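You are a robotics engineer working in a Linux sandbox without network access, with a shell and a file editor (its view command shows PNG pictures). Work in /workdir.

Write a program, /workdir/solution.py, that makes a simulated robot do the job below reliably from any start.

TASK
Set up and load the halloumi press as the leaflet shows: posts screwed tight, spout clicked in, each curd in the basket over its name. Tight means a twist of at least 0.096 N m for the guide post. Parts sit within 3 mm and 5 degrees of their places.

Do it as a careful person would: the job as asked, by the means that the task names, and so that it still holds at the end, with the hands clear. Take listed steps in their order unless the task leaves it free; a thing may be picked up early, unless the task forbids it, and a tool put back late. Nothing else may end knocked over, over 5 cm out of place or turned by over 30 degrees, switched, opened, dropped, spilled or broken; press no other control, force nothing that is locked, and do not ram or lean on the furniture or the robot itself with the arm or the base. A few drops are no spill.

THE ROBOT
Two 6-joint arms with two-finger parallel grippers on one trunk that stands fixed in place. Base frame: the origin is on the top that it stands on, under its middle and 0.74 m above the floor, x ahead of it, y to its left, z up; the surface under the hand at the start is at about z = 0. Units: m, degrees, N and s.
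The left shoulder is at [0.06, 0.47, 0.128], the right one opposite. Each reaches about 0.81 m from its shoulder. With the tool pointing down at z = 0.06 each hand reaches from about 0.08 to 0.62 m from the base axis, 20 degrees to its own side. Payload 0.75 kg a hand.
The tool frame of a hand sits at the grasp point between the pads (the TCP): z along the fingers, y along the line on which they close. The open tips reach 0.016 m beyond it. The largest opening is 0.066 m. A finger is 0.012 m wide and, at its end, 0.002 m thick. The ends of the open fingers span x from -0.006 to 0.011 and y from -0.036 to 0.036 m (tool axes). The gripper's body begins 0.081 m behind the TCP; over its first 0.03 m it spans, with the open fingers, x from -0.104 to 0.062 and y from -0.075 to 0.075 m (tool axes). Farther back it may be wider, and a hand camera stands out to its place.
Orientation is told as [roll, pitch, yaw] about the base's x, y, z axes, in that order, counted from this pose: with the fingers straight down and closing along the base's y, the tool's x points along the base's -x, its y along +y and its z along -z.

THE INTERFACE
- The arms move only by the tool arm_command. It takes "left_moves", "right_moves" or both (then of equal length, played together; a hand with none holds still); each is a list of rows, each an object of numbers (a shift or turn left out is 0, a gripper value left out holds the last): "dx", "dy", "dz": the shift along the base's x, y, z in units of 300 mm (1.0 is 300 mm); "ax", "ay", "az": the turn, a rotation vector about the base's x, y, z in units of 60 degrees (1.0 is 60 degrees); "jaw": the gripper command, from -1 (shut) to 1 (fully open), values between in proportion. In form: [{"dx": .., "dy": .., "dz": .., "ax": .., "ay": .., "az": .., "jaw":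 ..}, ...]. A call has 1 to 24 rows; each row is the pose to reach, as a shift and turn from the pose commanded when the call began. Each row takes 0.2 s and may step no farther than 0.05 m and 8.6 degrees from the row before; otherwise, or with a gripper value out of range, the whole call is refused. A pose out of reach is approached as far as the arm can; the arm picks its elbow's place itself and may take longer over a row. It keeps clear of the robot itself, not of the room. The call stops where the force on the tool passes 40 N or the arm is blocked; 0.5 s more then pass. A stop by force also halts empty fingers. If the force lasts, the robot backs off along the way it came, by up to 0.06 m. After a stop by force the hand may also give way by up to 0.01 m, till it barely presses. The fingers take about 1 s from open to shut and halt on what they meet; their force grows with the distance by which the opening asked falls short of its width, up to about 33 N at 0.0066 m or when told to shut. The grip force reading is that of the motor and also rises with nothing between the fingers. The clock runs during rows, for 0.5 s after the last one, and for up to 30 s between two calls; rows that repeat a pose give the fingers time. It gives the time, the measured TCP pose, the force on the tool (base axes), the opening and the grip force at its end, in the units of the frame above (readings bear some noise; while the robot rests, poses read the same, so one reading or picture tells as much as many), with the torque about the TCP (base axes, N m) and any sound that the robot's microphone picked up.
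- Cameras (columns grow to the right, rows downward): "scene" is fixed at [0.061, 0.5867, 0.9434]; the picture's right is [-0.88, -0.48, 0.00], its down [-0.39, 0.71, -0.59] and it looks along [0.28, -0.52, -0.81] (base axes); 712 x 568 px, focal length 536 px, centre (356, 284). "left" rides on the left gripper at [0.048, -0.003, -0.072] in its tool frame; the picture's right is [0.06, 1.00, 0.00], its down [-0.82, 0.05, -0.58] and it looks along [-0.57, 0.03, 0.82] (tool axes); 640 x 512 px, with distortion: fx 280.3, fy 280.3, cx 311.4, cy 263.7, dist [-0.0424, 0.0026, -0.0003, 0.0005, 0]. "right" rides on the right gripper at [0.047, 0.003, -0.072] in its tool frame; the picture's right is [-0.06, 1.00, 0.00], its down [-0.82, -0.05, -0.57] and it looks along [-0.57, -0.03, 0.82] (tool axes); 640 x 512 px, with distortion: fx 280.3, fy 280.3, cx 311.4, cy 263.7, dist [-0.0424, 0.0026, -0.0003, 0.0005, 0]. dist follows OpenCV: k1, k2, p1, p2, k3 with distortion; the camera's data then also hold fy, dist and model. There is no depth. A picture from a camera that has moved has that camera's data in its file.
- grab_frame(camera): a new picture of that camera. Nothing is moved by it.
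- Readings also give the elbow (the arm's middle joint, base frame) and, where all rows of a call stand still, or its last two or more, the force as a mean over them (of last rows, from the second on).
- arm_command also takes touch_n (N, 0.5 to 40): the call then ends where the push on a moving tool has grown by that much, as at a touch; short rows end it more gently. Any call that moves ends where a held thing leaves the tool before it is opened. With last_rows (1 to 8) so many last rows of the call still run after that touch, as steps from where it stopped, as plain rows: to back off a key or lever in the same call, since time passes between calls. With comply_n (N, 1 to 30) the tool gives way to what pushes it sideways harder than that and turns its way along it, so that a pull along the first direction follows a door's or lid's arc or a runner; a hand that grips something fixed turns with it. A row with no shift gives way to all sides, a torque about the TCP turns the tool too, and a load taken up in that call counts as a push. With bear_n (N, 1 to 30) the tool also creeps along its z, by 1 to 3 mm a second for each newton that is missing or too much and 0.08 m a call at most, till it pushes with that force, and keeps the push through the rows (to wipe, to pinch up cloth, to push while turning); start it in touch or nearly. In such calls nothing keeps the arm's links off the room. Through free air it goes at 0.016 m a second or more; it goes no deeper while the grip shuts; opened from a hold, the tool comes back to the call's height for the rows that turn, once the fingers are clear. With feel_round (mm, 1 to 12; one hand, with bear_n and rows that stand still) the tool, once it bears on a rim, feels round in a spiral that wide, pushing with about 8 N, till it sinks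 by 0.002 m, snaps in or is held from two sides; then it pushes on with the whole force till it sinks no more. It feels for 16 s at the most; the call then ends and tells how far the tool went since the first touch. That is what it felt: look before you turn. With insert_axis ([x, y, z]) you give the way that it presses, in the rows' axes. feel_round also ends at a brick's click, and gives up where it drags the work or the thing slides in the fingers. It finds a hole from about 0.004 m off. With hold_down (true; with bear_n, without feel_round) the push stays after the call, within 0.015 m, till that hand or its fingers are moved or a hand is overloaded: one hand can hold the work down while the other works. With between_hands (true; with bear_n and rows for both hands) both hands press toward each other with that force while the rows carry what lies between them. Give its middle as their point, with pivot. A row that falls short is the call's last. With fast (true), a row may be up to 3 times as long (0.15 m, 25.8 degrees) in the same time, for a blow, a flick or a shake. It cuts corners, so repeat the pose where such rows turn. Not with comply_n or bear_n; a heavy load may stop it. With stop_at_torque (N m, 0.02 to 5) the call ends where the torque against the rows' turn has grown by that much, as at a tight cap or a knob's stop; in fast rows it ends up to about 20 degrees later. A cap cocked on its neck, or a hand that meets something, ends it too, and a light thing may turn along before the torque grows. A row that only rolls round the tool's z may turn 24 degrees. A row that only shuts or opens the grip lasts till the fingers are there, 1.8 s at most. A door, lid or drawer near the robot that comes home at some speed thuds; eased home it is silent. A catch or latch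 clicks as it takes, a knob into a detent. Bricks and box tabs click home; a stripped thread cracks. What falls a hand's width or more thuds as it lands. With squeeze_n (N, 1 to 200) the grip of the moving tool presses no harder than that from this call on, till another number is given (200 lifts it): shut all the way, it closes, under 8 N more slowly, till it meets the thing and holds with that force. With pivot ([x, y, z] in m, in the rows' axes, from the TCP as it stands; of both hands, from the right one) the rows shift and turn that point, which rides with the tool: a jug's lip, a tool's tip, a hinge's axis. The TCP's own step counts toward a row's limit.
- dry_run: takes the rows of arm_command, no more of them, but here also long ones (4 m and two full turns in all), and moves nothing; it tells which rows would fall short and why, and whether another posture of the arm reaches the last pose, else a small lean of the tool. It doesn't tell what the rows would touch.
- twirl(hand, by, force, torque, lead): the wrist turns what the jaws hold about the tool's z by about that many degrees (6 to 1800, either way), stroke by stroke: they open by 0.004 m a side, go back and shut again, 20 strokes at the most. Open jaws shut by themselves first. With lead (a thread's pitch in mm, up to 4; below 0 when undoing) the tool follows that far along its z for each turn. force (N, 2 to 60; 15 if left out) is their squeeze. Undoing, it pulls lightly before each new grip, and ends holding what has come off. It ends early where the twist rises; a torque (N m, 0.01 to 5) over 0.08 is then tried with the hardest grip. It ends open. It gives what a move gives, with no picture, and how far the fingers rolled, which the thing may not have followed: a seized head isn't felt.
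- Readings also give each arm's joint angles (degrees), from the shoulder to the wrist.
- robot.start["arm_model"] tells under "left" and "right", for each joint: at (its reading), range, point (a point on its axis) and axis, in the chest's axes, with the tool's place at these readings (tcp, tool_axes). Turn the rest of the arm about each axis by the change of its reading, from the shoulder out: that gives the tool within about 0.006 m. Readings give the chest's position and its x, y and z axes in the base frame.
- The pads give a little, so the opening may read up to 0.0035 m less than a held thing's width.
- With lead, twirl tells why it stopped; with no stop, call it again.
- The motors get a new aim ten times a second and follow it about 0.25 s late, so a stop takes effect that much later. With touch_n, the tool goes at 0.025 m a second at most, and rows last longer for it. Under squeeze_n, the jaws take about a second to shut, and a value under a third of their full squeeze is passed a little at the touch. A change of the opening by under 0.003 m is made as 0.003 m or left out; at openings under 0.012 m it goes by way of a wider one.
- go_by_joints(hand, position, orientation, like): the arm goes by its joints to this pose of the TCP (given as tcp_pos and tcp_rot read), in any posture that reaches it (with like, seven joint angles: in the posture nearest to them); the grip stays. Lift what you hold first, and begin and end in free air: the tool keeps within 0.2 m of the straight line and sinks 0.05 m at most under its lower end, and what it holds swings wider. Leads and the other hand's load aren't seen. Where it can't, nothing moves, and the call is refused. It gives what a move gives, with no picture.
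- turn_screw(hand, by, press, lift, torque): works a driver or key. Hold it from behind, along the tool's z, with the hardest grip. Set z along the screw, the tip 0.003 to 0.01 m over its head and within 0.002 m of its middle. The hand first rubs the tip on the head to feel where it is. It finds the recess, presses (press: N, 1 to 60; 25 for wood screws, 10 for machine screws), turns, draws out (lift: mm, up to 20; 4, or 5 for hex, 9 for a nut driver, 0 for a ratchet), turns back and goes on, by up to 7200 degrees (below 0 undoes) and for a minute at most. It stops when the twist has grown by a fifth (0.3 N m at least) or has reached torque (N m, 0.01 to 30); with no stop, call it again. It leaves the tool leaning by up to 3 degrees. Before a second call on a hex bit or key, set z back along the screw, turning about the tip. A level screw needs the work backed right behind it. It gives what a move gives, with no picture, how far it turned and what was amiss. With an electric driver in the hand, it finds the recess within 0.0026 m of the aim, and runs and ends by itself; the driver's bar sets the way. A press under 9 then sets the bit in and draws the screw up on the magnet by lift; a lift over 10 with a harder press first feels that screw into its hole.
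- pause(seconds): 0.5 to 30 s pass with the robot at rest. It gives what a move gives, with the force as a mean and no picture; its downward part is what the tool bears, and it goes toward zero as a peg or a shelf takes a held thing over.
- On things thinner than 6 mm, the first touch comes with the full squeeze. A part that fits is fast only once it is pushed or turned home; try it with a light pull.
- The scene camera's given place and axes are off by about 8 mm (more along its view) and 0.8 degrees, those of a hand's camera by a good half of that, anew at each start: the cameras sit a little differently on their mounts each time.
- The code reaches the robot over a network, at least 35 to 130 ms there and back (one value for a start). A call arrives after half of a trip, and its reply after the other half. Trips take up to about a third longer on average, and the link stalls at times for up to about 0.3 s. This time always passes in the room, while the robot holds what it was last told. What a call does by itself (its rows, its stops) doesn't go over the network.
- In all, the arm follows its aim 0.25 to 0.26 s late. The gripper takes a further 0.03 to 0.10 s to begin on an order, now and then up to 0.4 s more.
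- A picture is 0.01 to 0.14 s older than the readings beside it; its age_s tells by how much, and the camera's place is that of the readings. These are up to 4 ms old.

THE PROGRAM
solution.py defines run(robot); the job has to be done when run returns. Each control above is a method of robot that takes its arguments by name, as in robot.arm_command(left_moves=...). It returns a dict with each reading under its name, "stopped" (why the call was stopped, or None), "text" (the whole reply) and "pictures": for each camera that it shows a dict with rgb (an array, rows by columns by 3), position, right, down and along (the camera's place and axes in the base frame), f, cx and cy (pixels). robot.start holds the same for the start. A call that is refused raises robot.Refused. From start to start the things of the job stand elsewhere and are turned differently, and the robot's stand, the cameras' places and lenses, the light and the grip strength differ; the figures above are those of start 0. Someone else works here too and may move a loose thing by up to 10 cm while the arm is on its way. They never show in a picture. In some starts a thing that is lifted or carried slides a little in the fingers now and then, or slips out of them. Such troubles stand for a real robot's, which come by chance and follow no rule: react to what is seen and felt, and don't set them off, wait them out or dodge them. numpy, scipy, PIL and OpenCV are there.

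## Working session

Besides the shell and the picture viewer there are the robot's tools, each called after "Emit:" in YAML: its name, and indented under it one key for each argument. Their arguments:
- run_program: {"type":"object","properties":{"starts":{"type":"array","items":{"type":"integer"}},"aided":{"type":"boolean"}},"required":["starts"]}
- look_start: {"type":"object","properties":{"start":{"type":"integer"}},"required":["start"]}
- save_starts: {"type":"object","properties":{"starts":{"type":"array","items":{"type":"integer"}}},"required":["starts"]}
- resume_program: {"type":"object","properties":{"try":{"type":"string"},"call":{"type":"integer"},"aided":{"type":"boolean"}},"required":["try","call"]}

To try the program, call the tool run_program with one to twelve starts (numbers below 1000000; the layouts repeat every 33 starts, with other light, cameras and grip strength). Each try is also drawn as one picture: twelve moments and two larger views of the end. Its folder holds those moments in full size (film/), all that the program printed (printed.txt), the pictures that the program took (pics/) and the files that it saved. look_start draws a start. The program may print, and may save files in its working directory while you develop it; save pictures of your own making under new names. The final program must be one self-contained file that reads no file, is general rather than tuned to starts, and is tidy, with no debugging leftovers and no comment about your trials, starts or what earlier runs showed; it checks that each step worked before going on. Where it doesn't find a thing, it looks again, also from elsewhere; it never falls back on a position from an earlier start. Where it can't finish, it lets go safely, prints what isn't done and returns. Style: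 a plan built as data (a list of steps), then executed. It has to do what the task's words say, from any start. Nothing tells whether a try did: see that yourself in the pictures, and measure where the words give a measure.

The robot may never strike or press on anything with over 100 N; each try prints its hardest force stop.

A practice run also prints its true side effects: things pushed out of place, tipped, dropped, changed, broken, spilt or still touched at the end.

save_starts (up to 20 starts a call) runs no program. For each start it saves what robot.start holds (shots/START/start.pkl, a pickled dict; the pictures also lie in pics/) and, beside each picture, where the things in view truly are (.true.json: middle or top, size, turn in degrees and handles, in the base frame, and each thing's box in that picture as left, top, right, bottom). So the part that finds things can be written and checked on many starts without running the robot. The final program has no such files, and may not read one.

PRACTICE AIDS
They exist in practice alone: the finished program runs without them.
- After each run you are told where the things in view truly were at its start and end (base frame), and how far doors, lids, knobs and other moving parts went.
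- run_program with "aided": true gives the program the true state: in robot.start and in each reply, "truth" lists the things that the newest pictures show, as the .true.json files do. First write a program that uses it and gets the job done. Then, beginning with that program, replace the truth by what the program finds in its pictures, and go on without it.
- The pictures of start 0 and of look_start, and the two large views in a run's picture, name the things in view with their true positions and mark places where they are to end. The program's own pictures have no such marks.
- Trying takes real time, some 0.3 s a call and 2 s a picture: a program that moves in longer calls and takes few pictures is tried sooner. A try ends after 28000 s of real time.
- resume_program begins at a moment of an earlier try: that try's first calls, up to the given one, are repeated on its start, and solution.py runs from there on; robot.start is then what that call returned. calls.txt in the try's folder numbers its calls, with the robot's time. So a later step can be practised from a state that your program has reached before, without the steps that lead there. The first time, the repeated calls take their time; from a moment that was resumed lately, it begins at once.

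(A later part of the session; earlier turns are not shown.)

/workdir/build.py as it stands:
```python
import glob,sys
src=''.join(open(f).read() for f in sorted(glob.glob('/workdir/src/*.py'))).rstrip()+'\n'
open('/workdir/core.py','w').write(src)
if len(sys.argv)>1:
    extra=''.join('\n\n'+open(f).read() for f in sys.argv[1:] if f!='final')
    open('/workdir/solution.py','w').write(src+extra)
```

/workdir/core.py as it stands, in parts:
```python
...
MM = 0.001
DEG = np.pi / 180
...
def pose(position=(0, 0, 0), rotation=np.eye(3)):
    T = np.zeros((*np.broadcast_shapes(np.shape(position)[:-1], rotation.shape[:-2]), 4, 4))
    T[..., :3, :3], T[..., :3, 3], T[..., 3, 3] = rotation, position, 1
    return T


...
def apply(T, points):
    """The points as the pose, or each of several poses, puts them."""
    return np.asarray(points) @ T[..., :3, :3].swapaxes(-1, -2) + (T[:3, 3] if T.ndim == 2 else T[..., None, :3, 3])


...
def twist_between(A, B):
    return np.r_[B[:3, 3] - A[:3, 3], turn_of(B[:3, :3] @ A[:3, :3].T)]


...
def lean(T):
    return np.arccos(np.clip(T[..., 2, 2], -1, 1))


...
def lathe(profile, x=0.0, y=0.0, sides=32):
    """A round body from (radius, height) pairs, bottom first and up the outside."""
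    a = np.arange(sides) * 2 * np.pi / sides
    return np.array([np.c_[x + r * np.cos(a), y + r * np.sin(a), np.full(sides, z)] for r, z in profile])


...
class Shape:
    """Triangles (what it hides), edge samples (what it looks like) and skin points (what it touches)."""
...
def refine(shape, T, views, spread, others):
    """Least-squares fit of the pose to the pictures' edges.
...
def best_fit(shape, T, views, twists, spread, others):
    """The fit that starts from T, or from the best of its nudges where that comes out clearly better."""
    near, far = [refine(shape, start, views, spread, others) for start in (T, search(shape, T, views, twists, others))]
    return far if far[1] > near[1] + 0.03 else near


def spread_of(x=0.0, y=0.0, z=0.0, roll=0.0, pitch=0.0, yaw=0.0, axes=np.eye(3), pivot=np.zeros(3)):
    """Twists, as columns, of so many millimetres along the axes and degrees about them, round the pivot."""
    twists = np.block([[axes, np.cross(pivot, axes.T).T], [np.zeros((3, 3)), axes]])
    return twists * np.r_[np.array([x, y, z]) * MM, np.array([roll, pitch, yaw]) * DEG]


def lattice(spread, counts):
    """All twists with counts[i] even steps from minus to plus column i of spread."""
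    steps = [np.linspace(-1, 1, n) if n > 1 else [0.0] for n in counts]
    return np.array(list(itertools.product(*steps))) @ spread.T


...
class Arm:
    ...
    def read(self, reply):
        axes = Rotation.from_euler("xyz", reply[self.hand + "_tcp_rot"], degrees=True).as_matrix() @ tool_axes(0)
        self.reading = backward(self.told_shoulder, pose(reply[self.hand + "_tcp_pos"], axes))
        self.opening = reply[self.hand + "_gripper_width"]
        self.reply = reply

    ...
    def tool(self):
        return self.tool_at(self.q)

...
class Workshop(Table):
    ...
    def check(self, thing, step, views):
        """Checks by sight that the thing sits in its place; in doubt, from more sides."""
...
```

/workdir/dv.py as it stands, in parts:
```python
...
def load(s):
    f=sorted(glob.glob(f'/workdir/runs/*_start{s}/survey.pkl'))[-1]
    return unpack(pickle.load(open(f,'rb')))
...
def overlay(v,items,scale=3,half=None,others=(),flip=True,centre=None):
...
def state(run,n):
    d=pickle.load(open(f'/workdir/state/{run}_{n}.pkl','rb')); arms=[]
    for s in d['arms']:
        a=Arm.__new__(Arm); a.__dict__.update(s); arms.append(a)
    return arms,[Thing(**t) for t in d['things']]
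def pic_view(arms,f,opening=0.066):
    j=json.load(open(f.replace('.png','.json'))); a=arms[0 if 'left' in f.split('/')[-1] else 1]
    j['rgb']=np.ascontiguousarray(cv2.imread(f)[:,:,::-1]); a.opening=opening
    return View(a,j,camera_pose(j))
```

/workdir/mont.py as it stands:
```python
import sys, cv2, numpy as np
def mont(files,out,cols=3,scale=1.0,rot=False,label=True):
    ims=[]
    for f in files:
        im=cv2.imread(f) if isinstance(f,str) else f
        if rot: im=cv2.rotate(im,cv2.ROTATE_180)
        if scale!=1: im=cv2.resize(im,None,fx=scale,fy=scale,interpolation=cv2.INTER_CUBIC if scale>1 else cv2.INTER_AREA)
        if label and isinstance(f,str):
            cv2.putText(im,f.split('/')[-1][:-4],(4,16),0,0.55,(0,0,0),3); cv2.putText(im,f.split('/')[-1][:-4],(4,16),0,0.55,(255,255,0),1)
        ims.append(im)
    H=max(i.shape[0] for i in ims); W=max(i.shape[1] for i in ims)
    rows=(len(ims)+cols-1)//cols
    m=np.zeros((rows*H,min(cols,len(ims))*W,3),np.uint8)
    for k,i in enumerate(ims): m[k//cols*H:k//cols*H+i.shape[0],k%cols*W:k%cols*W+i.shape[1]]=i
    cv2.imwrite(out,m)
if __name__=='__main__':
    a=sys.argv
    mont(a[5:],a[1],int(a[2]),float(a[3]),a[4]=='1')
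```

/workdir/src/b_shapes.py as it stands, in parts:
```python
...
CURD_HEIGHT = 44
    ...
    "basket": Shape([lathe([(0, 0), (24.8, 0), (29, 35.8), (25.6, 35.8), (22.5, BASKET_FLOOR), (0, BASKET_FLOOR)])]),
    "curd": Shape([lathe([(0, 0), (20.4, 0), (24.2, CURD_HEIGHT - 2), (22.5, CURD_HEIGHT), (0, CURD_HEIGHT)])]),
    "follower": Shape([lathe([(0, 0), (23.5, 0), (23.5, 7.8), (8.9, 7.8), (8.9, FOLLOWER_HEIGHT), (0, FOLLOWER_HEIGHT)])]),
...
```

View /workdir/runs/027_start21/film.png

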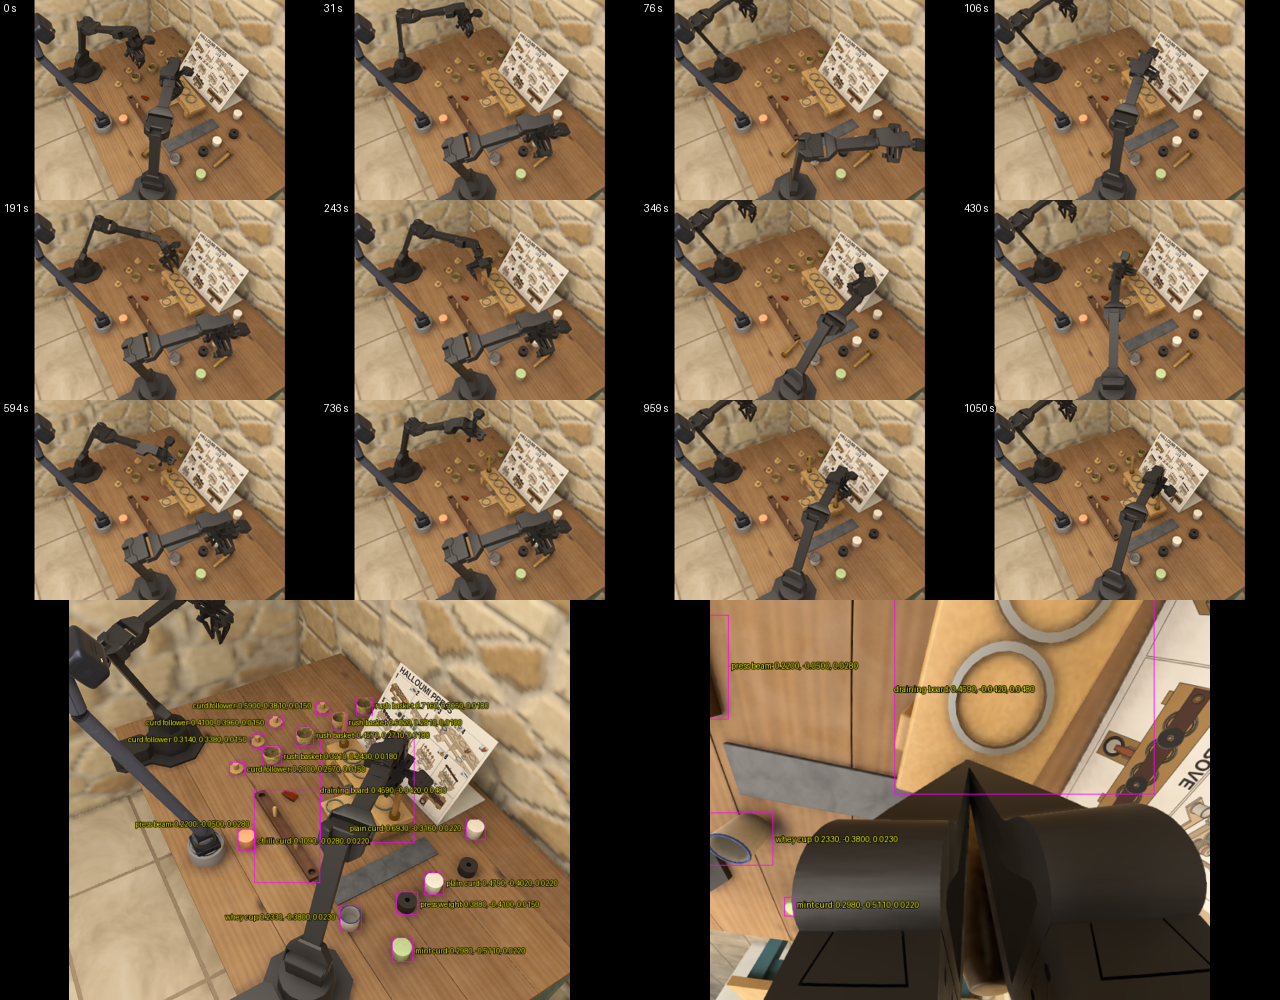

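```bash
cd /workdir/runs
for s in 1 2; do awk '/STEP 2/,/STEP 6/' 027_start$s/log.txt | grep -v 'SAVED\|merit\|board at\|settle' | sed 's/  */ /g' | cut -c1-170; echo; done
```

```text
[390] === STEP 2 Step(kind='cup', seat=(-105, 0, 7.5), yaw=0.0, fastening='') friction [0.34, 0.26, 0.2, 0.04, 0.1, 0.01] [0.34, 0.3, 0.18, 0.06, 0.09, 0.06]
[390] cup [282.5 -98.7 23. ] left tilt 24/24 pinch [-0. 0. 41.] cost 4.7 -> [371. 57. 7.3] final
[400] refit cup found 0.80 moved [ 0.6 -1. 0. -0. -0. -0. ]
[404] refit cup found 0.74 moved [ 0.2 -0.3 0. -0. -0. -0. ]
[407] grip w 49.8 f 8.6 F [-2. 5.3 0.3] M [-0.12, 0.0, 0.0]
[409] fit_in_hand cup found 0.69 moved [ 0.6 0. -0.3 -0.2 -0.2 0.1]
[413] fit_in_hand cup found 0.70 moved [-0.4 0.4 -0.4 -0.2 -0. 0. ]
[413] follow_board board found 0.64 moved [1.2 0.3 0.1 0. 0. 0. ]
[419] lower to 0: 0.0 lateral [-0.1 1.2 0.3 1.1 -1. 0.6 -0.7 0.2 -0.2 -0.1] z [-1.8 -4. -4.2 -5.4 -4. ] rot [-0.5 -0.2 -0.5] w 48.5 f 9.7 F [-0.5 0.9 1.5] M [0.2, -0.02, 
[423] follow_board board found 0.76 moved [-0.2 -0.1 0.1 0. 0. 0. ]
[423] refit cup found 0.82 moved [-0.9 -0.2 4.2 -3.1 -5.6 -0.1]
[423] place cup [ 1.3 -1.5 4.4 -3.3 -5.5 -0.1] False
[436] follow_board board found 0.65 moved [-0.3 0.1 0.1 0. -0. 0.1]
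[436] refit cup found 0.73 moved [-0.7 -0.2 4.2 -3.2 -5.7 -0.1]
[436] place cup [ 1.5 -1.6 4.3 -3.4 -5.5 -0.1] False
[436] TROUBLE step 2 cup the cup doesn't sit in its place
[436] cup [371. 56.9 34.7] left tilt 7/0 pinch [ 0. 0. 41.] cost 4.2 -> [371.7 57.1 7.5] final
[445] refit cup found 0.84 moved [ 0.9 -0.1 -0. 0. -0. 0. ]
[447] refit cup found 0.88 moved [ 0.2 0.1 -0. 0. -0. 0. ]
[450] grip w 48.8 f 8.6 F [-1.3 2.1 -0.2] M [-0.08, 0.02, -0.02]
[452] fit_in_hand cup found 0.84 moved [-0.2 -0.3 0. 0.2 0.3 -0.1]
[455] fit_in_hand cup found 0.84 moved [-0.3 0.2 0. -0.2 0.1 -0.1]
[455] follow_board board found 0.68 moved [ 0.2 -0.2 -0. -0. -0. 0. ]
[467] lower to 0: 1.5 lateral [-0.7 0.8 -0.1 0.4 -0.8 1.2 -0.3 0.6 -0.9 0.7] z [-2.4 -1. -2.3 -3.7 -5.5] rot [-0. 0.1 0. ] w 48.6 f 8.6 F [-6. 9.3 -1.9] M [-0.16, 0.02, -
[471] follow_board board found 0.66 moved [-0.1 -0.2 -0. 0. -0. 0.2]
[471] refit cup found 0.95 moved [ 0.8 -0.3 1.3 0.3 -0.2 -0. ]
[471] place cup [ 0.9 -0.2 1.3 0.3 -0.3 -0. ] True
[471] === STEP 3 Step(kind='spout', seat=(-50.8, 0, 68), yaw=180, fastening='click') friction [0.27, 0.24, 0.17, 0.02, 0.08, 0.08] [0.28, 0.26, 0.07, 0.01, 0.15, 0.01]
[471] spout [364.6 452.9 8. ] left tilt 8/8 pinch [12. 0. 13.] cost 5.5 -> [426. 59.2 68. ] final
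[477] refit spout found 0.73 moved [ 0. -0.3 0. 0. 0. 0.2]
[479] refit spout found 0.10 moved [ 0.1 -0.2 0. 0. 0. -0. ]
[479] TROUBLE step 3 spout the spout isn't where it was
[492] spout [329.9 409.6 8. ] left tilt 8/8 pinch [12. 0. 13.] cost 5.5 -> [426. 59.2 68. ] final
[496] refit spout found 0.77 moved [-0.3 0.4 0. 0. -0. -0.3]
[499] refit spout found 0.69 moved [ 0. 0.1 0. 0. -0. -0.2]
[503] grip w 22.8 f 33.0 F [ 2. 0.7 -0.4] M [-0.06, 0.02, -0.04]
[505] fit_in_hand spout found 0.69 moved [-0.2 0.3 -0.2 -0. -0.1 -0.1]
[510] fit_in_hand spout found 0.75 moved [-0.2 0.3 -0.1 -0.1 -1.1 -0. ]
[510] follow_board board found 0.68 moved [ 0.1 0.3 -0. 0. -0. -0.1]
[518] lower to 8: 8.4 lateral [ 0.5 -0.7 0.1 -1.3 -0. -0.5 -0.1 -1.1] z [-2.4 0.4 1.7 -0.4] rot [-0.3 0.1 -0.1] w 22.8 f 33.0 F [ 1.5 -1.7 -0.2] M [0.11, 0.04, -0.08]
[519] fit_in_hand spout found 0.74 moved [-0.1 -0.5 -0.4 -0.2 0. 0. ]
[519] follow_board board found 0.75 moved [ 1.1 -0.6 0. -0. 0. 0. ]
[525] lower to 0: 4.5 lateral [0.3 1. 0.8 1.4 0.9 2. ] z [-1.8 -4.5 -4.5] rot [-0.2 -0.2 -0. ] w 22.8 f 33.0 F [-5.2 3.9 -0.1] M [-0.06, -0.1, 0.0]
[527] fit_in_hand spout found 0.77 moved [-0.1 0.3 0.2 -0.3 0.4 -0.3]
[527] follow_board board found 0.73 moved [-0.8 0.6 -0. 0. -0. -0.1]
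[535] lower to 0: 4.1 lateral [-0.3 0.3 0. 1.5 -0.1 1.3 0.2 1.8] z [-1.2 -3.3 -4.1 -6.1] rot [-0.1 -0.2 -0.1] w 22.8 f 32.9 F [-0.1 0.4 1.6] M [-0.04, 0.1, 0.0]
[537] fit_in_hand spout found 0.75 moved [-0.3 0.1 -0.1 -0.3 0.1 -0.2]
[537] follow_board board found 0.72 moved [ 0.2 0.1 -0. 0. -0. -0. ]
[542] lower to 0: 4.3 lateral [ 0. 0.3 -0.2 0.6 -0.1 0.9 0.1 1.5] z [ 0.3 -3.5 -4.2 -6.3] rot [ 0. 0.1 -0.1] w 22.8 f 33.1 F [ 1.4 -2.1 3.3] M [0.15, 0.04, -0.03]
[544] fit_in_hand spout found 0.71 moved [ 0.1 -0.1 -0.3 -0.2 0.2 -0.1]
[544] follow_board board found 0.74 moved [-0. -0. -0. 0. -0. -0.]
[553] lower to 0: 0.9 lateral [0.5 0.4 0.9 0.6 1.2 0.5 1. 0.5] z [-1.2 -1. -3.3 -4.9] rot [-0.3 0.3 -0.1] w 22.8 f 33.2 F [-3.3 4.2 -0.8] M [-0.11, -0.06, -0.12]
[554] press -10 [ 0.4 0. 0.1 0. -0.1 0.1] w 22.8 f 32.7 F [-0.2 0.1 4. ] M [-0.13, -0.07, -0.05]
[555] press -15 [ 0.3 0.1 0.2 0. -0.1 0. ] w 22.8 f 33.5 F [ 0.7 -0.9 9.1] M [-0.04, -0.11, 0.02]
[556] press -20 [ 0.4 0. 0.3 0. -0.1 0. ] w 22.8 f 33.2 F [-3.4 4.2 9.2] M [-0.17, -0.12, -0.04]
[557] press -25 [ 0.3 0.1 0.4 0. -0.1 -0.1] w 22.8 f 32.8 F [-0.6 -0.2 15.8] M [-0.04, 0.11, 0.0]
[558] !! heard: snap
[558] press -30 [-0.3 0.5 1.3 0. -0.1 0. ] w 22.8 f 32.7 F [ 0.3 0.9 16.8] M [0.01, 0.0, -0.04]
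[562] follow_board board found 0.67 moved [-0.6 -0. -0. 0. -0. -0. ]
[562] refit spout found 0.86 moved [-0.7 0. 0.4 1.1 0. 0. ]
[562] place spout [ 0.7 -0.2 0.5 -1.1 0. 0. ] True
[562] === STEP 4 Step(kind='basket', seat=(0, 99, 86), yaw=0.0, fastening='') friction [0.29, 0.24, 0.24, 0.0, 0.01, 0.04] [0.28, 0.26, 0.07, 0.01, 0.15, 0.01]
[562] basket [552.5 489.2 17.9] left tilt 16/16 pinch [ 0. 0. 32.] cost 5.0 -> [472.1 160.9 86. ] final
[568] refit basket found 0.58 moved [-0.4 -0.6 0. -0. 0. 0. ]
[571] refit basket found 0.49 moved [-0.3 -0.4 0. -0. 0. 0. ]
[573] grip w 55.9 f 9.8 F [ 3. -0.1 -0.2] M [0.03, 0.09, 0.05]
[575] fit_in_hand basket found 0.47 moved [ 2.3 -0.1 -1.1 0.1 2.2 0. ]
[580] fit_in_hand basket found 0.51 moved [0.2 0.2 0. 0. 1. 0. ]
[580] follow_board board found 0.84 moved [ 0.4 -0.2 -0. -0. 0. 0.1]
[584] lower to 0: 0.1 lateral [-0.4 0.5 -1.1 1.1] z [-0.9 0.6] rot [-0. 0.4 0.2] w 55.9 f 10.1 F [ 4.6 -3.9 0.5] M [0.0, 0.08, 0.01]
[588] follow_board board found 0.85 moved [-0.1 -0.3 -0. -0. 0. -0. ]
[588] refit basket found 0.58 moved [ 1.2 -0.4 0.5 0.8 0.6 -0. ]
[588] place basket [ 1. -0.1 0.5 0.9 0.5 -0. ] True
[588] === STEP 5 Step(kind='basket', seat=(0, 33, 86), yaw=0.0, fastening='') friction [0.29, 0.25, 0.24, 0.04, 0.0, 0.0] [0.28, 0.26, 0.07, 0.01, 0.15, 0.01]
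[588] basket [339.5 306.4 17.9] left tilt 16/16 pinch [ 0. -0. 32.] cost 4.6 -> [475.5 94.5 86. ] final
[593] refit basket found 0.57 moved [-0.5 -0.1 0. 0. -0. -0. ]
[598] refit basket found 0.45 moved [ 0.2 -0.4 0. 0. -0. -0. ]
[600] grip w 56.2 f 10.1 F [-1.7 0.8 0.3] M [0.05, -0.03, 0.02]
[602] fit_in_hand basket found 0.52 moved [-0.4 0.1 0.1 0. -1. -0. ]
[607] fit_in_hand basket found 0.54 moved [ 0.4 -0. 0.2 0.3 0.1 -0.1]
[607] follow_board board found 0.75 moved [-0.2 0.3 -0. -0. -0. -0. ]
[617] lower to 0: 0.3 lateral [-0.7 0.3 -0.5 0.4 -1. 0.6] z [ 0.8 -2. -0.3] rot [-0.4 -0.6 0.1] w 56.2 f 9.7 F [ 5.4 -4.7 0.8] M [0.02, 0.11, -0.15]
[621] follow_board board found 0.86 moved [-0. 0.1 -0. 0. -0. -0. ]
[621] refit basket found 0.61 moved [ 0.9 0.4 -2.7 2.9 0.8 -0. ]
[621] place basket [ 0.8 1.2 -2.7 2.9 0.7 -0. ] False
[631] follow_board board found 0.72 moved [ 0. 0. 0. -0. 0. -0.]
[631] refit basket found 0.54 moved [ 0.1 0.1 -1.9 2. 3. -0. ]
[631] place basket [-0.8 0.8 -1.8 2.1 2.9 -0. ] True
[631] === STEP 6 Step(kind='basket', seat=(0, -33, 86), yaw=0.0, fastening='') friction [0.34, 0.3, 0.2, 0.03, 0.04, 0.06] [0.27, 0.29, 0.08, 0.07, 0.14, 0.01]

[388] === STEP 2 Step(kind='cup', seat=(-105, 0, 7.5), yaw=0.0, fastening='') friction [0.18, 0.26, 0.17, 0.0, 0.21, 0.11] [0.18, 0.32, 0.37, 0.07, 0.24, 0.09]
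[388] cup [94.6 39.2 23. ] right tilt 8/8 pinch [ 0. 0. 41.] cost 4.2 -> [345.6 1.1 6.6] final
[391] refit cup found 0.60 moved [ 0.8 -0. 0. -0. -0. 0. ]
[394] refit cup found 0.54 moved [ 1.2 0.1 0. -0. 0. 0. ]
[396] grip w 49.5 f 9.7 F [0.4 3. 0. ] M [-0.07, 0.03, 0.0]
[398] fit_in_hand cup found 0.83 moved [ 0.4 1. -1.3 -0.2 -0.7 0.2]
[405] fit_in_hand cup found 0.90 moved [ 0.5 -1. -0.1 0.3 0.9 0.1]
[405] follow_board board found 0.64 moved [-0.6 -0.2 -0. 0. 0. -0. ]
[417] lower to 0: 1.9 lateral [ 0.6 0.4 0.4 0.7 -0.6 0.3 -0.5 0.3 -2.4 -1.2] z [-1.3 -0.7 -1.9 -4.4 -5.9] rot [-0.3 0.4 0.1] w 48.5 f 8.9 F [-0.1 -1.1 2.3] M [-0.06, -0.1
[421] follow_board board found 0.61 moved [-0.3 -0.2 -0. 0. -0. 0. ]
[421] refit cup found 0.91 moved [ 1. -0.1 1.9 0.3 -0.7 0. ]
[421] place cup [ 1.3 -0.1 1.9 0.2 -0.7 0. ] True
[421] === STEP 3 Step(kind='spout', seat=(-50.8, 0, 68), yaw=180, fastening='click') friction [0.18, 0.26, 0.17, 0.0, 0.21, 0.11] [0.19, 0.3, 0.2, 0.08, 0.09, 0.1]
[421] spout [495.9 279. 8. ] left tilt 16/16 pinch [12. 0. 13.] cost 6.5 -> [398.7 4.8 67.1] final
[428] refit spout found 0.81 moved [-1.2 -0.5 0. 0. -0. 0.4]
[431] refit spout found 0.79 moved [-0.1 0.1 0. 0. -0. 0. ]
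[434] grip w 22.7 f 32.9 F [ 2.7 -1.3 0.3] M [0.04, -0.03, 0.09]
[436] fit_in_hand spout found 0.74 moved [ 0.1 1. -0.1 -0.1 -0.5 0.1]
[440] fit_in_hand spout found 0.73 moved [-0.1 -0.2 0.6 -0.4 -0.2 0. ]
[440] follow_board board found 0.50 moved [ 0.5 0.4 -0. 0. -0. -0. ]
[448] lower to 8: 6.7 lateral [ 1.4 -2.3 0.9 -2.5 0.9 -1.8 1. -1.7] z [1.2 1.7 2.6 1.3] rot [-1.2 0.1 -0.2] w 22.7 f 32.8 F [ 0.6 -1. -1.4] M [-0.1, -0.01, 0.0]
[449] fit_in_hand spout found 0.75 moved [ 0. 0.2 -0.4 0. -0.2 0.1]
[449] follow_board board found 0.45 moved [-0.4 -0.2 -0. 0. -0. -0.1]
[457] lower to 0: 0.1 lateral [ 0.1 -0.2 0.2 -1.2] z [1.9 0.4] rot [-0.5 -0.3 -0.1] w 22.7 f 32.9 F [-0.5 2.3 -0.5] M [0.04, -0.06, -0.03]
[458] press -10 [ 0. -0.2 0.1 -0.1 -0.1 -0. ] w 22.7 f 32.9 F [-1.1 3.4 3.9] M [-0.13, 0.0, 0.02]
[459] press -15 [ 0. -0.2 0.3 -0.1 -0.1 0.1] w 22.7 f 32.9 F [ 0.8 -0.1 8.3] M [-0.09, -0.18, -0.04]
[460] press -20 [ 0.1 -0.2 0.4 -0. 0. -0. ] w 22.7 f 32.5 F [ 4.6 -7.9 14.2] M [0.1, -0.03, -0.07]
[461] !! heard: snap
[461] press -25 [ 0.1 0.4 1.7 -0. 0.1 -0.1] w 22.7 f 33.2 F [ 1.3 -4.8 14.8] M [-0.02, -0.09, 0.13]
[465] follow_board board found 0.47 moved [-0.3 0.3 -0. -0. -0. -0. ]
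[465] refit spout found 0.83 moved [-0.5 0.2 -0.3 0.1 0.2 0. ]
[465] place spout [ 0.5 -0.3 -0.4 -0.1 -0.2 0. ] True
[465] === STEP 4 Step(kind='basket', seat=(0, 99, 86), yaw=0.0, fastening='') friction [0.2, 0.31, 0.14, 0.01, 0.13, 0.04] [0.19, 0.27, 0.18, 0.04, 0.1, 0.15]
[465] basket [282.1 418.1 17.9] left tilt 24/24 pinch [ 0. 0. 32.] cost 5.5 -> [441.9 107.9 85. ] final
[471] refit basket found 0.67 moved [-1.1 -0.9 -0. 0. -0. 0. ]
[474] refit basket found 0.56 moved [-0.3 0.1 -0. 0. -0. 0. ]
[477] grip w 55.5 f 9.7 F [ 4.1 -0.5 0.3] M [0.04, 0.02, -0.02]
[479] fit_in_hand basket found 0.47 moved [ 0.5 0.5 -0.2 -0.2 -0.4 -0.1]
[486] fit_in_hand basket found 0.50 moved [-0.1 0.1 1.2 0.1 3.9 0. ]
[486] follow_board board found 0.58 moved [ 0.9 -1.7 -0. -0. -0. 0. ]
[497] lower to 0: -0.7 lateral [-0.4 1. -0.3 0.3 0.7 -0.1 -0.1 -0.2] z [-0.7 -1.4 -1.1 -1.3] rot [-0. 0.1 0.1] w 55.5 f 9.9 F [-0.5 1.1 -0.9] M [-0.01, -0.07, -0.07]
[501] follow_board board found 0.77 moved [ 0.1 0.5 -0. -0. -0. 0. ]
[501] refit basket found 0.62 moved [-0.4 -0.8 -0.1 0.7 0.2 0. ]
[501] place basket [-0.5 -0.6 -0.1 0.7 0.2 0. ] True
[501] === STEP 5 Step(kind='basket', seat=(0, 33, 86), yaw=0.0, fastening='') friction [0.28, 0.16, 0.11, 0.07, 0.0, 0.01] [0.19, 0.27, 0.18, 0.04, 0.1, 0.15]
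[501] basket [212.7 263.6 17.9] left tilt 16/16 pinch [ 0. 0. 32.] cost 5.0 -> [447.7 40.8 84.9] final
[505] refit basket found 0.63 moved [-0.9 0.1 -0. 0. 0. 0. ]
[507] refit basket found 0.54 moved [-0.1 -0. -0. -0. 0. 0. ]
[510] grip w 55.8 f 10.0 F [ 0.1 -1.2 0.1] M [-0.03, -0.04, 0.02]
[512] fit_in_hand basket found 0.56 moved [-0. 0.5 -0.1 -0.1 0.4 0. ]
[516] fit_in_hand basket found 0.59 moved [-0.5 0.2 0.8 -0.1 -0.3 0.1]
[516] follow_board board found 0.58 moved [ 0.2 0.6 -0. -0. -0. 0. ]
[524] lower to 0: 2.8 lateral [ 0.1 -0.5 -0.9 1.3 0.1 0.5 -0.7 2.4] z [-1.9 -2.7 -2.8 -4.8] rot [0.3 0.2 0.1] w 55.8 f 10.0 F [-1.2 -0.3 0.6] M [-0.04, -0.1, -0.03]
[526] fit_in_hand basket found 0.57 moved [-0.3 0.5 -0.4 -0.1 -1.4 0. ]
[526] follow_board board found 0.53 moved [ 0.5 0.2 -0.1 -0. -0. 0.1]
[536] lower to 0: -0.3 lateral [-0.3 0.7 0.6 -0.4 -0.7 0.6] z [-1.4 -0.2 0.3] rot [-0. -0.3 0.1] w 55.8 f 9.8 F [ 3.9 -3.2 0.9] M [0.07, 0.02, -0.13]
[540] follow_board board found 0.67 moved [-0.1 -0. -0.1 0. -0. 0. ]
[540] refit basket found 0.56 moved [ 0.8 -0.3 -0.2 0.7 0.9 -0. ]
[540] place basket [ 0.5 -0.1 -0.2 0.7 0.9 -0. ] True
[540] === STEP 6 Step(kind='basket', seat=(0, -33, 86), yaw=0.0, fastening='') friction [0.26, 0.15, 0.09, 0.01, 0.03, 0.09] [0.19, 0.27, 0.18, 0.04, 0.1, 0.15]
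```

```bash
cd /workdir/runs; sed -n '1,8p;655,668p' 027_start2/calls.txt | cut -c1-160; ls 027_start2/pics | head -8; ls ../state | grep 027_start2 | tr '\n' ' '; python3 - <<'E'
import json,glob
S={}
for f in glob.glob('/workdir/shots/*/pics/*.true.json'):
    d=json.load(open(f))
    for t in (d if isinstance(d,list) else d.get('things',d)):
        S.setdefault(t['name'],set()).add(tuple(t['size']))
for k,v in S.items(): print(k,sorted(v)[:4],len(v))
E
```

```text
1 4.8 s arm_command
2 8.6 s arm_command
3 12.4 s arm_command
4 15.3 s arm_command
5 15.4 s grab_frame
6 19.2 s arm_command
7 19.3 s grab_frame
8 22.7 s arm_command
655 1568.0 s grab_frame
656 1570.7 s arm_command
657 1572.5 s arm_command
658 1574.3 s arm_command
659 1574.3 s grab_frame
660 1577.0 s arm_command
661 1578.9 s arm_command
662 1580.7 s arm_command
663 1583.2 s arm_command
664 1585.8 s arm_command
665 1585.9 s grab_frame
666 1589.4 s arm_command
667 1593.0 s arm_command
668 1596.6 s arm_command
000_left.json
000_left.png
000_right.json
000_right.png
000_scene.json
000_scene.png
007_left.json
007_left.png
027_start21_302.pkl 027_start21_63.pkl 027_start2_218.pkl 027_start2_388.pkl 027_start2_421.pkl 027_start2_465.pkl 027_start2_501.pkl 027_start2_540.pkl 027_start2_576.pkl 027_start2_604.pkl 027_start2_62.pkl draining board [(0.36, 0.199, 0.096)] 1
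whey cup [(0.052, 0.052, 0.046)] 1
rush basket [(0.058, 0.057, 0.036)] 1
plain curd [(0.048, 0.048, 0.044)] 1
curd follower [(0.047, 0.047, 0.03)] 1
mint curd [(0.048, 0.048, 0.044)] 1
chilli curd [(0.048, 0.048, 0.044)] 1
press beam [(0.352, 0.036, 0.055)] 1
press weight [(0.05, 0.05, 0.03)] 1
```

```bash
cd /workdir; cat > rv.py <<'E'
from dv import *
import os,re
class Run:
    def __init__(s,name):
        s.name=name; d=f'/workdir/runs/{name}'
        calls=[int(l.split()[0]) for l in open(d+'/calls.txt') if 'grab_frame' in l]
        pics=sorted([f for f in glob.glob(d+'/pics/*.png') if not os.path.basename(f).startswith('000')],key=lambda f:int(os.path.basename(f).split('_')[0]))
        s.pic=dict(zip(calls,pics)); assert len(calls)==len(pics),(len(calls),len(pics))
        s.states=sorted(int(f[:-4].split('_')[-1]) for f in glob.glob(f'/workdir/state/{name}_*.pkl'))
        s.arms=state(name,s.states[0])[0]; s.log=open(d+'/log.txt').read().split('\n')
    def view(s,n,opening=.066): return pic_view(s.arms,s.pic[n],opening)
    def things(s,n): return state(s.name,max(k for k in s.states if k<=n))[1]
E
cat > t_curd.py <<'E'
from rv import *
from scipy.optimize import minimize
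def curd(r0,r1,H,ft,fb):
    top=[(r1-ft+ft*np.cos(a),H-ft+ft*np.sin(a)) for a in np.radians([0,30,60,90])]
    bot=[(r0-fb+fb*np.sin(a),fb-fb*np.cos(a)) for a in np.radians([0,30,60,90])]
    return Shape([lathe([(0,0),*bot,*top,(0,H)])])
R=Run('027_start2'); R0=Run('027_start0'); R1=Run('027_start1')
S=curd(20.6,24.1,44,2.5,1.5)
ims=[]
for r,ns,p in ((R,(611,614),(621.7,-314.5)),(R0,(650,652),(720.8,-398.2)),(R1,(879,882),(714,-360.6))):
    V=[r.view(n) for n in ns]; T=pose(np.r_[p,0]*MM)
    T,f=best_fit(S,T,V,lattice(spread_of(4,4),(9,9,1,1,1,1)),spread_of(2,2,1),[])
    print(T[:3,3]*1e3,f,[ (U[:3,3]*1e3,round(g,2)) for v in V for U,g in [refine(S,T,[v],spread_of(2,2,0),[])]])
    for v in V: ims.append(overlay(v,[(S,T)],scale=2.2,half=105))
cv2.imwrite('v/m.png',np.vstack([np.hstack(ims[0::2]),np.hstack(ims[1::2])]))
E
python3 t_curd.py
```

```text
[ 621.98 -314.69   -1.87] 0.9313122630119324 [(array([ 621.97, -314.72,   -1.87]), 1.0), (array([ 622.01, -314.52,   -1.87]), 0.85)]
[ 720.42 -397.74    1.99] 0.9256213903427124 [(array([ 720.43, -397.69,    1.99]), 0.99), (array([ 720.39, -397.76,    1.99]), 0.87)]
[ 712.92 -359.94    2.24] 1.0 [(array([ 712.98, -359.82,    2.24]), 1.0), (array([ 712.89, -360.01,    2.24]), 1.0)]
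```

View /workdir/v/m.png

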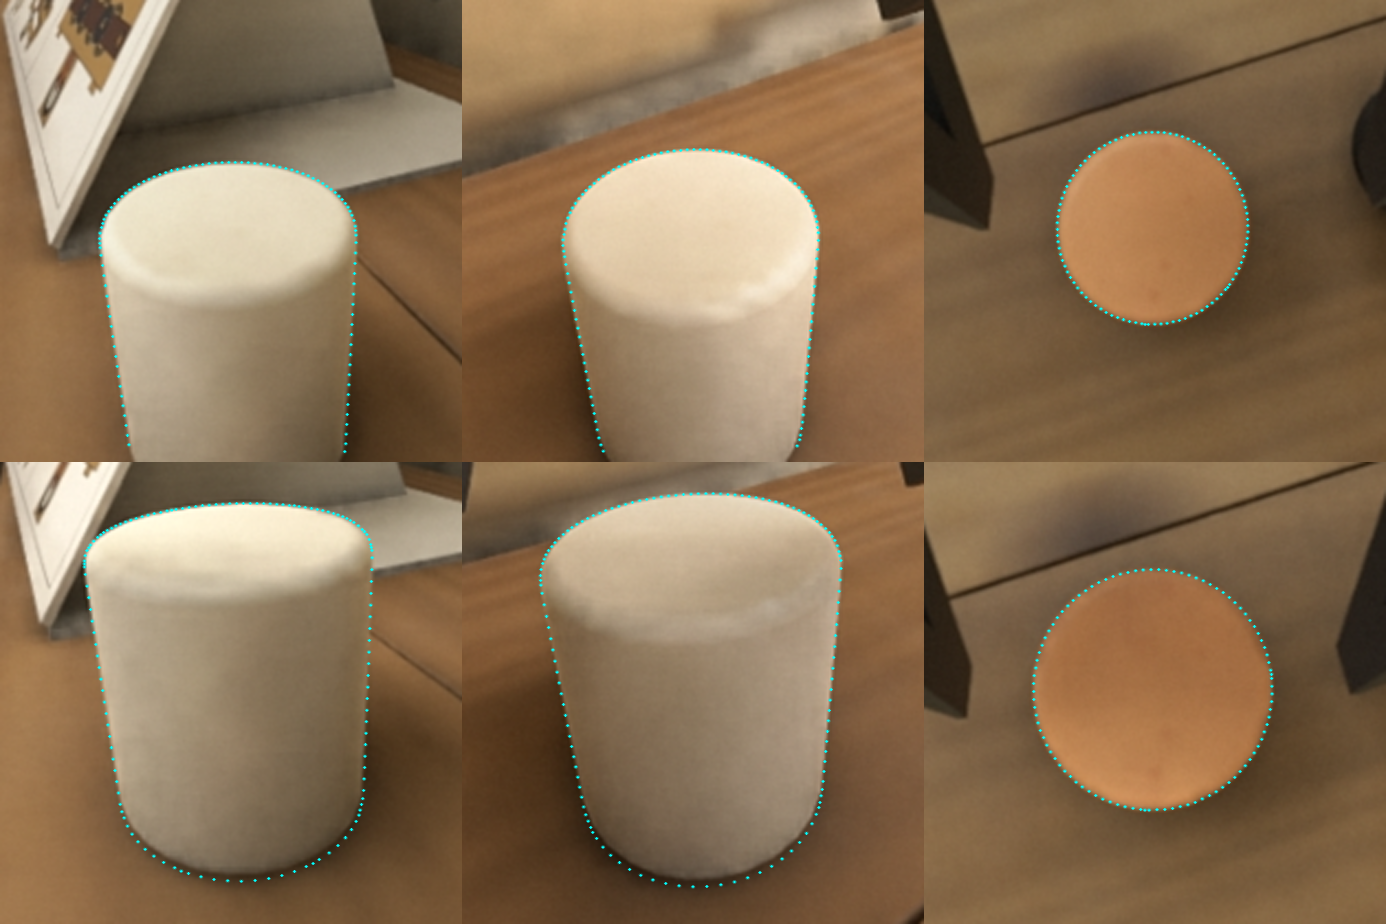

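```bash
cd /workdir; python3 - <<'E'
p='src/b_shapes.py'; s=open(p).read()
s=s.replace('''Shape([lathe([(0, 0), (20.4, 0), (24.2, CURD_HEIGHT - 2), (22.5, CURD_HEIGHT), (0, CURD_HEIGHT)])]),''','''Shape([lathe([(0, 0), (17.8, 0), (19.2, 0.4), (20.2, 1.4), (20.7, 2.8), (24.1, 41.5), (23.8, 42.8), (22.9, 43.7),
                          (21.6, CURD_HEIGHT), (0, CURD_HEIGHT)])]),''')
open(p,'w').write(s)
E
python3 build.py; cat > t_zb.py <<'E'
from rv import *
import sys
for name in sys.argv[1:]:
    R=Run(name); print(name,[np.degrees(a.offsets) for a in R.arms])
    first=R.states[2]
    for n in sorted({int(l[1:l.index(']')]) for l in R.log if 'follow_board' in l}):
        if n<=first or n not in R.pic: continue
        th=R.things(n); B=[t for t in R.things(first) if t.kind=='board'][0]; v=R.view(n,0.05)
        oth=[t for t in th if t.kind!='board']
        piv=v.tool[:3,3]-B.pose[:3,3]
        T,f=best_fit(B.shape,B.pose,[v],lattice(spread_of(4,4,3),(9,9,7,1,1,1)),spread_of(2,2,2,.2,.2,.3,pivot=piv),oth)
        d=(apply(T,piv@B.pose[:3,:3])-v.tool[:3,3])*1e3
        print(n,v.arm.hand[0],'tool',v.tool[:3,3],'tilt %2.0f'%(lean(-v.tool)/DEG),'q',np.round(np.degrees(v.reading)).astype(int),'d',np.round(d,1),np.round(twist_between(B.pose,T)[3:]/DEG,1),'%.2f'%f)
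E
OMP_NUM_THREADS=1 python3 t_zb.py 027_start2 > v/z2.txt & OMP_NUM_THREADS=1 python3 t_zb.py 027_start1 > v/z1.txt; wait; cat v/z2.txt v/z1.txt | sed 's/  */ /g'
```

```text
027_start2 [array([ 0.45, 0.2 , -0.21, -1.11, 0.91, -0.17]), array([ 0.34, 0.25, -0.06, -0.81, 0. , -1.6 ])]
405 r tool [0.34 0. 0.07] tilt 9 q [ 61 40 60 -7 76 -119] d [-0.1 -0.1 -0. ] [-0.1 0.3 -0. ] 0.58
421 r tool [0.34 0. 0.11] tilt 8 q [ 62 38 55 -6 82 -121] d [-0.9 -0.5 -0.8] [ 0.1 -0. 0. ] 0.67
440 l tool [0.38 0. 0.13] tilt 16 q [-61 41 49 15 83 -65] d [-0.2 0.2 -1.5] [ 0. 0. -0.] 0.58
449 l tool [0.39 0. 0.1 ] tilt 16 q [-61 42 52 16 79 -66] d [-0. 0.6 -1.4] [-0. 0.1 0.1] 0.57
465 l tool [0.38 0.01 0.14] tilt 15 q [-61 41 44 15 88 -64] d [-0.5 0.5 -1.6] [ 0. -0. -0.] 0.72
486 l tool [0.44 0.11 0.14] tilt 24 q [-53 33 61 25 83 90] d [ 0.3 -1.9 -2.2] [-0. 0. -0.1] 0.70
501 l tool [0.43 0.1 0.18] tilt 20 q [-53 33 53 21 91 94] d [ 0.1 -1.4 -1.7] [ 0. 0. -0.] 0.82
516 l tool [0.45 0.04 0.14] tilt 16 q [-46 37 53 -6 75 26] d [ 0.2 -0.9 -1.7] [ 0.1 0.1 -0. ] 0.66
526 l tool [0.45 0.04 0.13] tilt 16 q [-46 37 54 -6 74 26] d [ 0.6 -0.8 -1.7] [ 0. 0.1 -0. ] 0.69
540 l tool [0.45 0.05 0.18] tilt 14 q [-46 38 43 -5 85 24] d [ 0.4 -0.7 -1.7] [0. 0.1 0.1] 0.88
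556 l tool [ 0.45 -0.02 0.15] tilt 35 q [-48 36 59 -15 53 29] d [ 0.5 -1. -1.4] [ 0. 0. -0.1] 0.53
570 l tool [ 0.45 -0. 0.18] tilt 34 q [-47 32 60 -15 57 29] d [ 0.5 -0.8 -1.3] [ 0.1 0. -0.1] 0.66
576 l tool [0.45 0.01 0.21] tilt 38 q [-44 29 61 -24 59 141] d [-0.3 -1.9 -1. ] [ 0. -0. 0.1] 0.74
595 l tool [ 0.45 -0.09 0.14] tilt 50 q [-55 39 61 -1 30 3] d [0.1 0.6 0.2] [ 0. 0. -0.2] 0.57
604 l tool [ 0.44 -0.07 0.18] tilt 49 q [-55 32 65 0 33 2] d [-0.1 0.1 -0.1] [ 0. 0. -0.2] 0.72
670 r tool [0.43 0.1 0.19] tilt 56 q [ 63 39 56 -39 40 51] d [-3.2 -1.7 -0.2] [ 0. 0. -0.] 0.71
682 r tool [0.43 0.1 0.14] tilt 56 q [ 64 40 61 -44 36 59] d [ 0.5 0.6 -0.7] [-0.1 -0. -0.1] 0.59
692 r tool [0.44 0.1 0.15] tilt 58 q [ 63 40 62 -49 34 63] d [-0.5 -0.1 0. ] [ 0. 0.1 -0.1] 0.68
702 r tool [0.43 0.1 0.15] tilt 58 q [ 64 40 62 -48 34 62] d [ 0.1 0.8 -0.6] [-0.2 -0. 0. ] 0.64
710 r tool [0.44 0.11 0.15] tilt 58 q [ 64 41 61 -49 34 62] d [-0.4 0. 0. ] [ 0. 0. -0.] 0.69
724 r tool [0.41 0.09 0.19] tilt 56 q [ 65 33 65 -44 39 57] d [ 0.3 0.6 -1.7] [-0.1 -0. 0. ] 0.62
735 r tool [0.44 0.06 0.18] tilt 41 q [51 36 54 13 50 26] d [-0.4 0.1 0.1] [ 0. 0. -0.] 0.70
027_start1 [array([ 0.82, -0.36, 0.17, -1.74, 0.81, 1.43]), array([-0.02, -0.53, 0.47, 0.84, -0.86, 2.56])]
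413 l tool [0.37 0.06 0.07] tilt 23 q [-61 29 82 26 60 -75] d [0.9 0.3 0.3] [ 0. -0.1 -0. ] 0.58
423 l tool [0.36 0.06 0.11] tilt 23 q [-63 26 79 25 66 -74] d [0.9 0.1 0.2] [ 0. -0. 0.1] 0.69
436 r tool [0.35 0.04 0.1 ] tilt 22 q [ 62 35 66 -5 58 -78] d [ 0.2 0.6 -0.1] [ 0. -0.1 -0. ] 0.60
455 l tool [0.37 0.06 0.07] tilt 1 q [-54 36 66 2 78 122] d [ 0.9 -0. -0.2] [-0. -0. 0.1] 0.53
471 l tool [0.37 0.05 0.12] tilt 0 q [-54 35 59 2 85 123] d [ 0.5 -0.5 -0.3] [0. 0. 0.1] 0.67
510 l tool [0.41 0.06 0.13] tilt 8 q [-53 37 55 9 83 -57] d [1.1 0.2 0. ] [ 0. -0. -0.] 0.64
519 l tool [0.42 0.06 0.1 ] tilt 7 q [-52 38 58 8 80 -57] d [ 1.8 -0.4 0.6] [-0.1 -0. 0.1] 0.62
527 l tool [0.42 0.06 0.1 ] tilt 7 q [-52 38 57 7 80 -56] d [1.1 0.2 0.1] [ 0. -0. -0.] 0.59
537 l tool [0.41 0.06 0.1 ] tilt 7 q [-52 38 58 8 79 -56] d [1.2 0.2 0.3] [ 0. -0. 0.] 0.63
544 l tool [0.41 0.06 0.1 ] tilt 8 q [-52 37 59 8 78 -56] d [1.2 0.1 0.3] [ 0. -0. 0.] 0.64
562 l tool [0.41 0.06 0.15] tilt 8 q [-53 36 52 8 87 -55] d [0.7 0.1 0.3] [ 0.1 -0.1 0.1] 0.65
580 l tool [0.47 0.16 0.14] tilt 14 q [-43 33 59 16 87 88] d [ 1.2 -0.1 -0.1] [-0. 0. 0.1] 0.69
588 l tool [0.47 0.15 0.18] tilt 13 q [-44 34 51 15 94 89] d [ 1.1 -0.3 -0. ] [-0. 0. 0.] 0.85
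607 l tool [0.48 0.1 0.14] tilt 15 q [-40 34 57 -6 75 33] d [ 0.9 0.1 -0. ] [-0.1 -0. 0. ] 0.67
621 l tool [0.47 0.1 0.18] tilt 14 q [-40 34 50 -6 84 32] d [ 0.9 0.1 -0. ] [-0. -0. 0.1] 0.80
631 r tool [0.4 0.04 0.15] tilt 53 q [ 66 28 80 -54 41 -102] d [-0.3 0.4 -0.7] [-0. -0.1 -0. ] 0.76
652 l tool [0.48 0.03 0.14] tilt 31 q [-42 35 61 -17 58 35] d [ 0.7 -0.3 0. ] [-0. -0. 0.] 0.50
663 l tool [0.48 0.04 0.18] tilt 31 q [-41 31 60 -15 62 34] d [1. 0.1 0.1] [0. 0. 0.] 0.84
681 l tool [ 0.48 -0.04 0.14] tilt 30 q [-50 48 37 -3 64 7] d [1. 0.1 0.5] [-0. -0.1 -0.1] 0.60
694 l tool [ 0.47 -0.02 0.18] tilt 30 q [-50 43 38 -3 68 7] d [0.8 0.1 0.2] [ 0. 0. -0.3] 0.70
711 l tool [0.47 0.16 0.19] tilt 39 q [-52 35 55 40 95 -98] d [-0.2 -1. -0.2] [-0.1 -0. 0.1] 0.73
727 l tool [0.47 0.15 0.14] tilt 39 q [ -53 36 61 40 90 -103] d [ 0.3 -0.4 1.1] [-0. 0.1 0.2] 0.67
739 l tool [0.46 0.14 0.19] tilt 39 q [-54 36 51 41 98 -99] d [ 0.1 -0.5 1.1] [-0. 0. 0.1] 0.59
752 r tool [0.45 0.08 0.19] tilt 49 q [ 50 38 53 23 45 -117] d [ 0.1 0.5 -1.1] [-0. -0. 0.] 0.76
775 l tool [0.47 0.1 0.19] tilt 23 q [-41 26 65 -6 67 18] d [0.4 0.3 0.7] [-0. 0. -0.1] 0.66
792 l tool [0.47 0.1 0.14] tilt 24 q [-40 26 72 -7 59 20] d [0.6 0.4 0.7] [ 0. -0. -0.1] 0.69
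807 l tool [0.47 0.1 0.2 ] tilt 25 q [-40 22 68 -7 66 19] d [0.5 0.1 0.5] [ 0. 0. -0.1] 0.71
817 r tool [0.39 0.04 0.16] tilt 53 q [ 66 28 79 -53 42 -104] d [-0.1 0.3 -0.8] [ 0. -0. 0.] 0.67
833 r tool [0.47 0.03 0.19] tilt 40 q [ 55 36 53 -18 55 25] d [ 0.3 0.6 -0. ] [-0. -0. 0.1] 0.69
851 r tool [0.47 0.03 0.15] tilt 40 q [ 55 37 59 -20 49 27] d [0.6 0.5 0.4] [ 0. -0. 0.] 0.69
861 r tool [0.46 0.02 0.2 ] tilt 41 q [ 56 31 60 -20 53 27] d [ 1.2 -0.5 -0.6] [-0.1 -0. 0. ] 0.65
874 r tool [0.44 0. 0.24] tilt 44 q [ 47 24 66 15 50 -128] d [ 0. -0.2 -0.8] [-0. -0. -0.] 0.74
```

```bash
cd /workdir/runs; python3 /workdir/mont.py /workdir/v/m.png 3 0.9 0 027_start1/ov/0571_basket_refit.jpg 027_start1/ov/0575_basket_fit_in_hand.jpg 027_start1/ov/0621_basket_refit.jpg 027_start2/ov/0486_basket_fit_in_hand.jpg 027_start2/ov/0590_basket_fit_in_hand.jpg 027_start2/ov/0394_cup_refit.jpg
```

```text
(no output)
```

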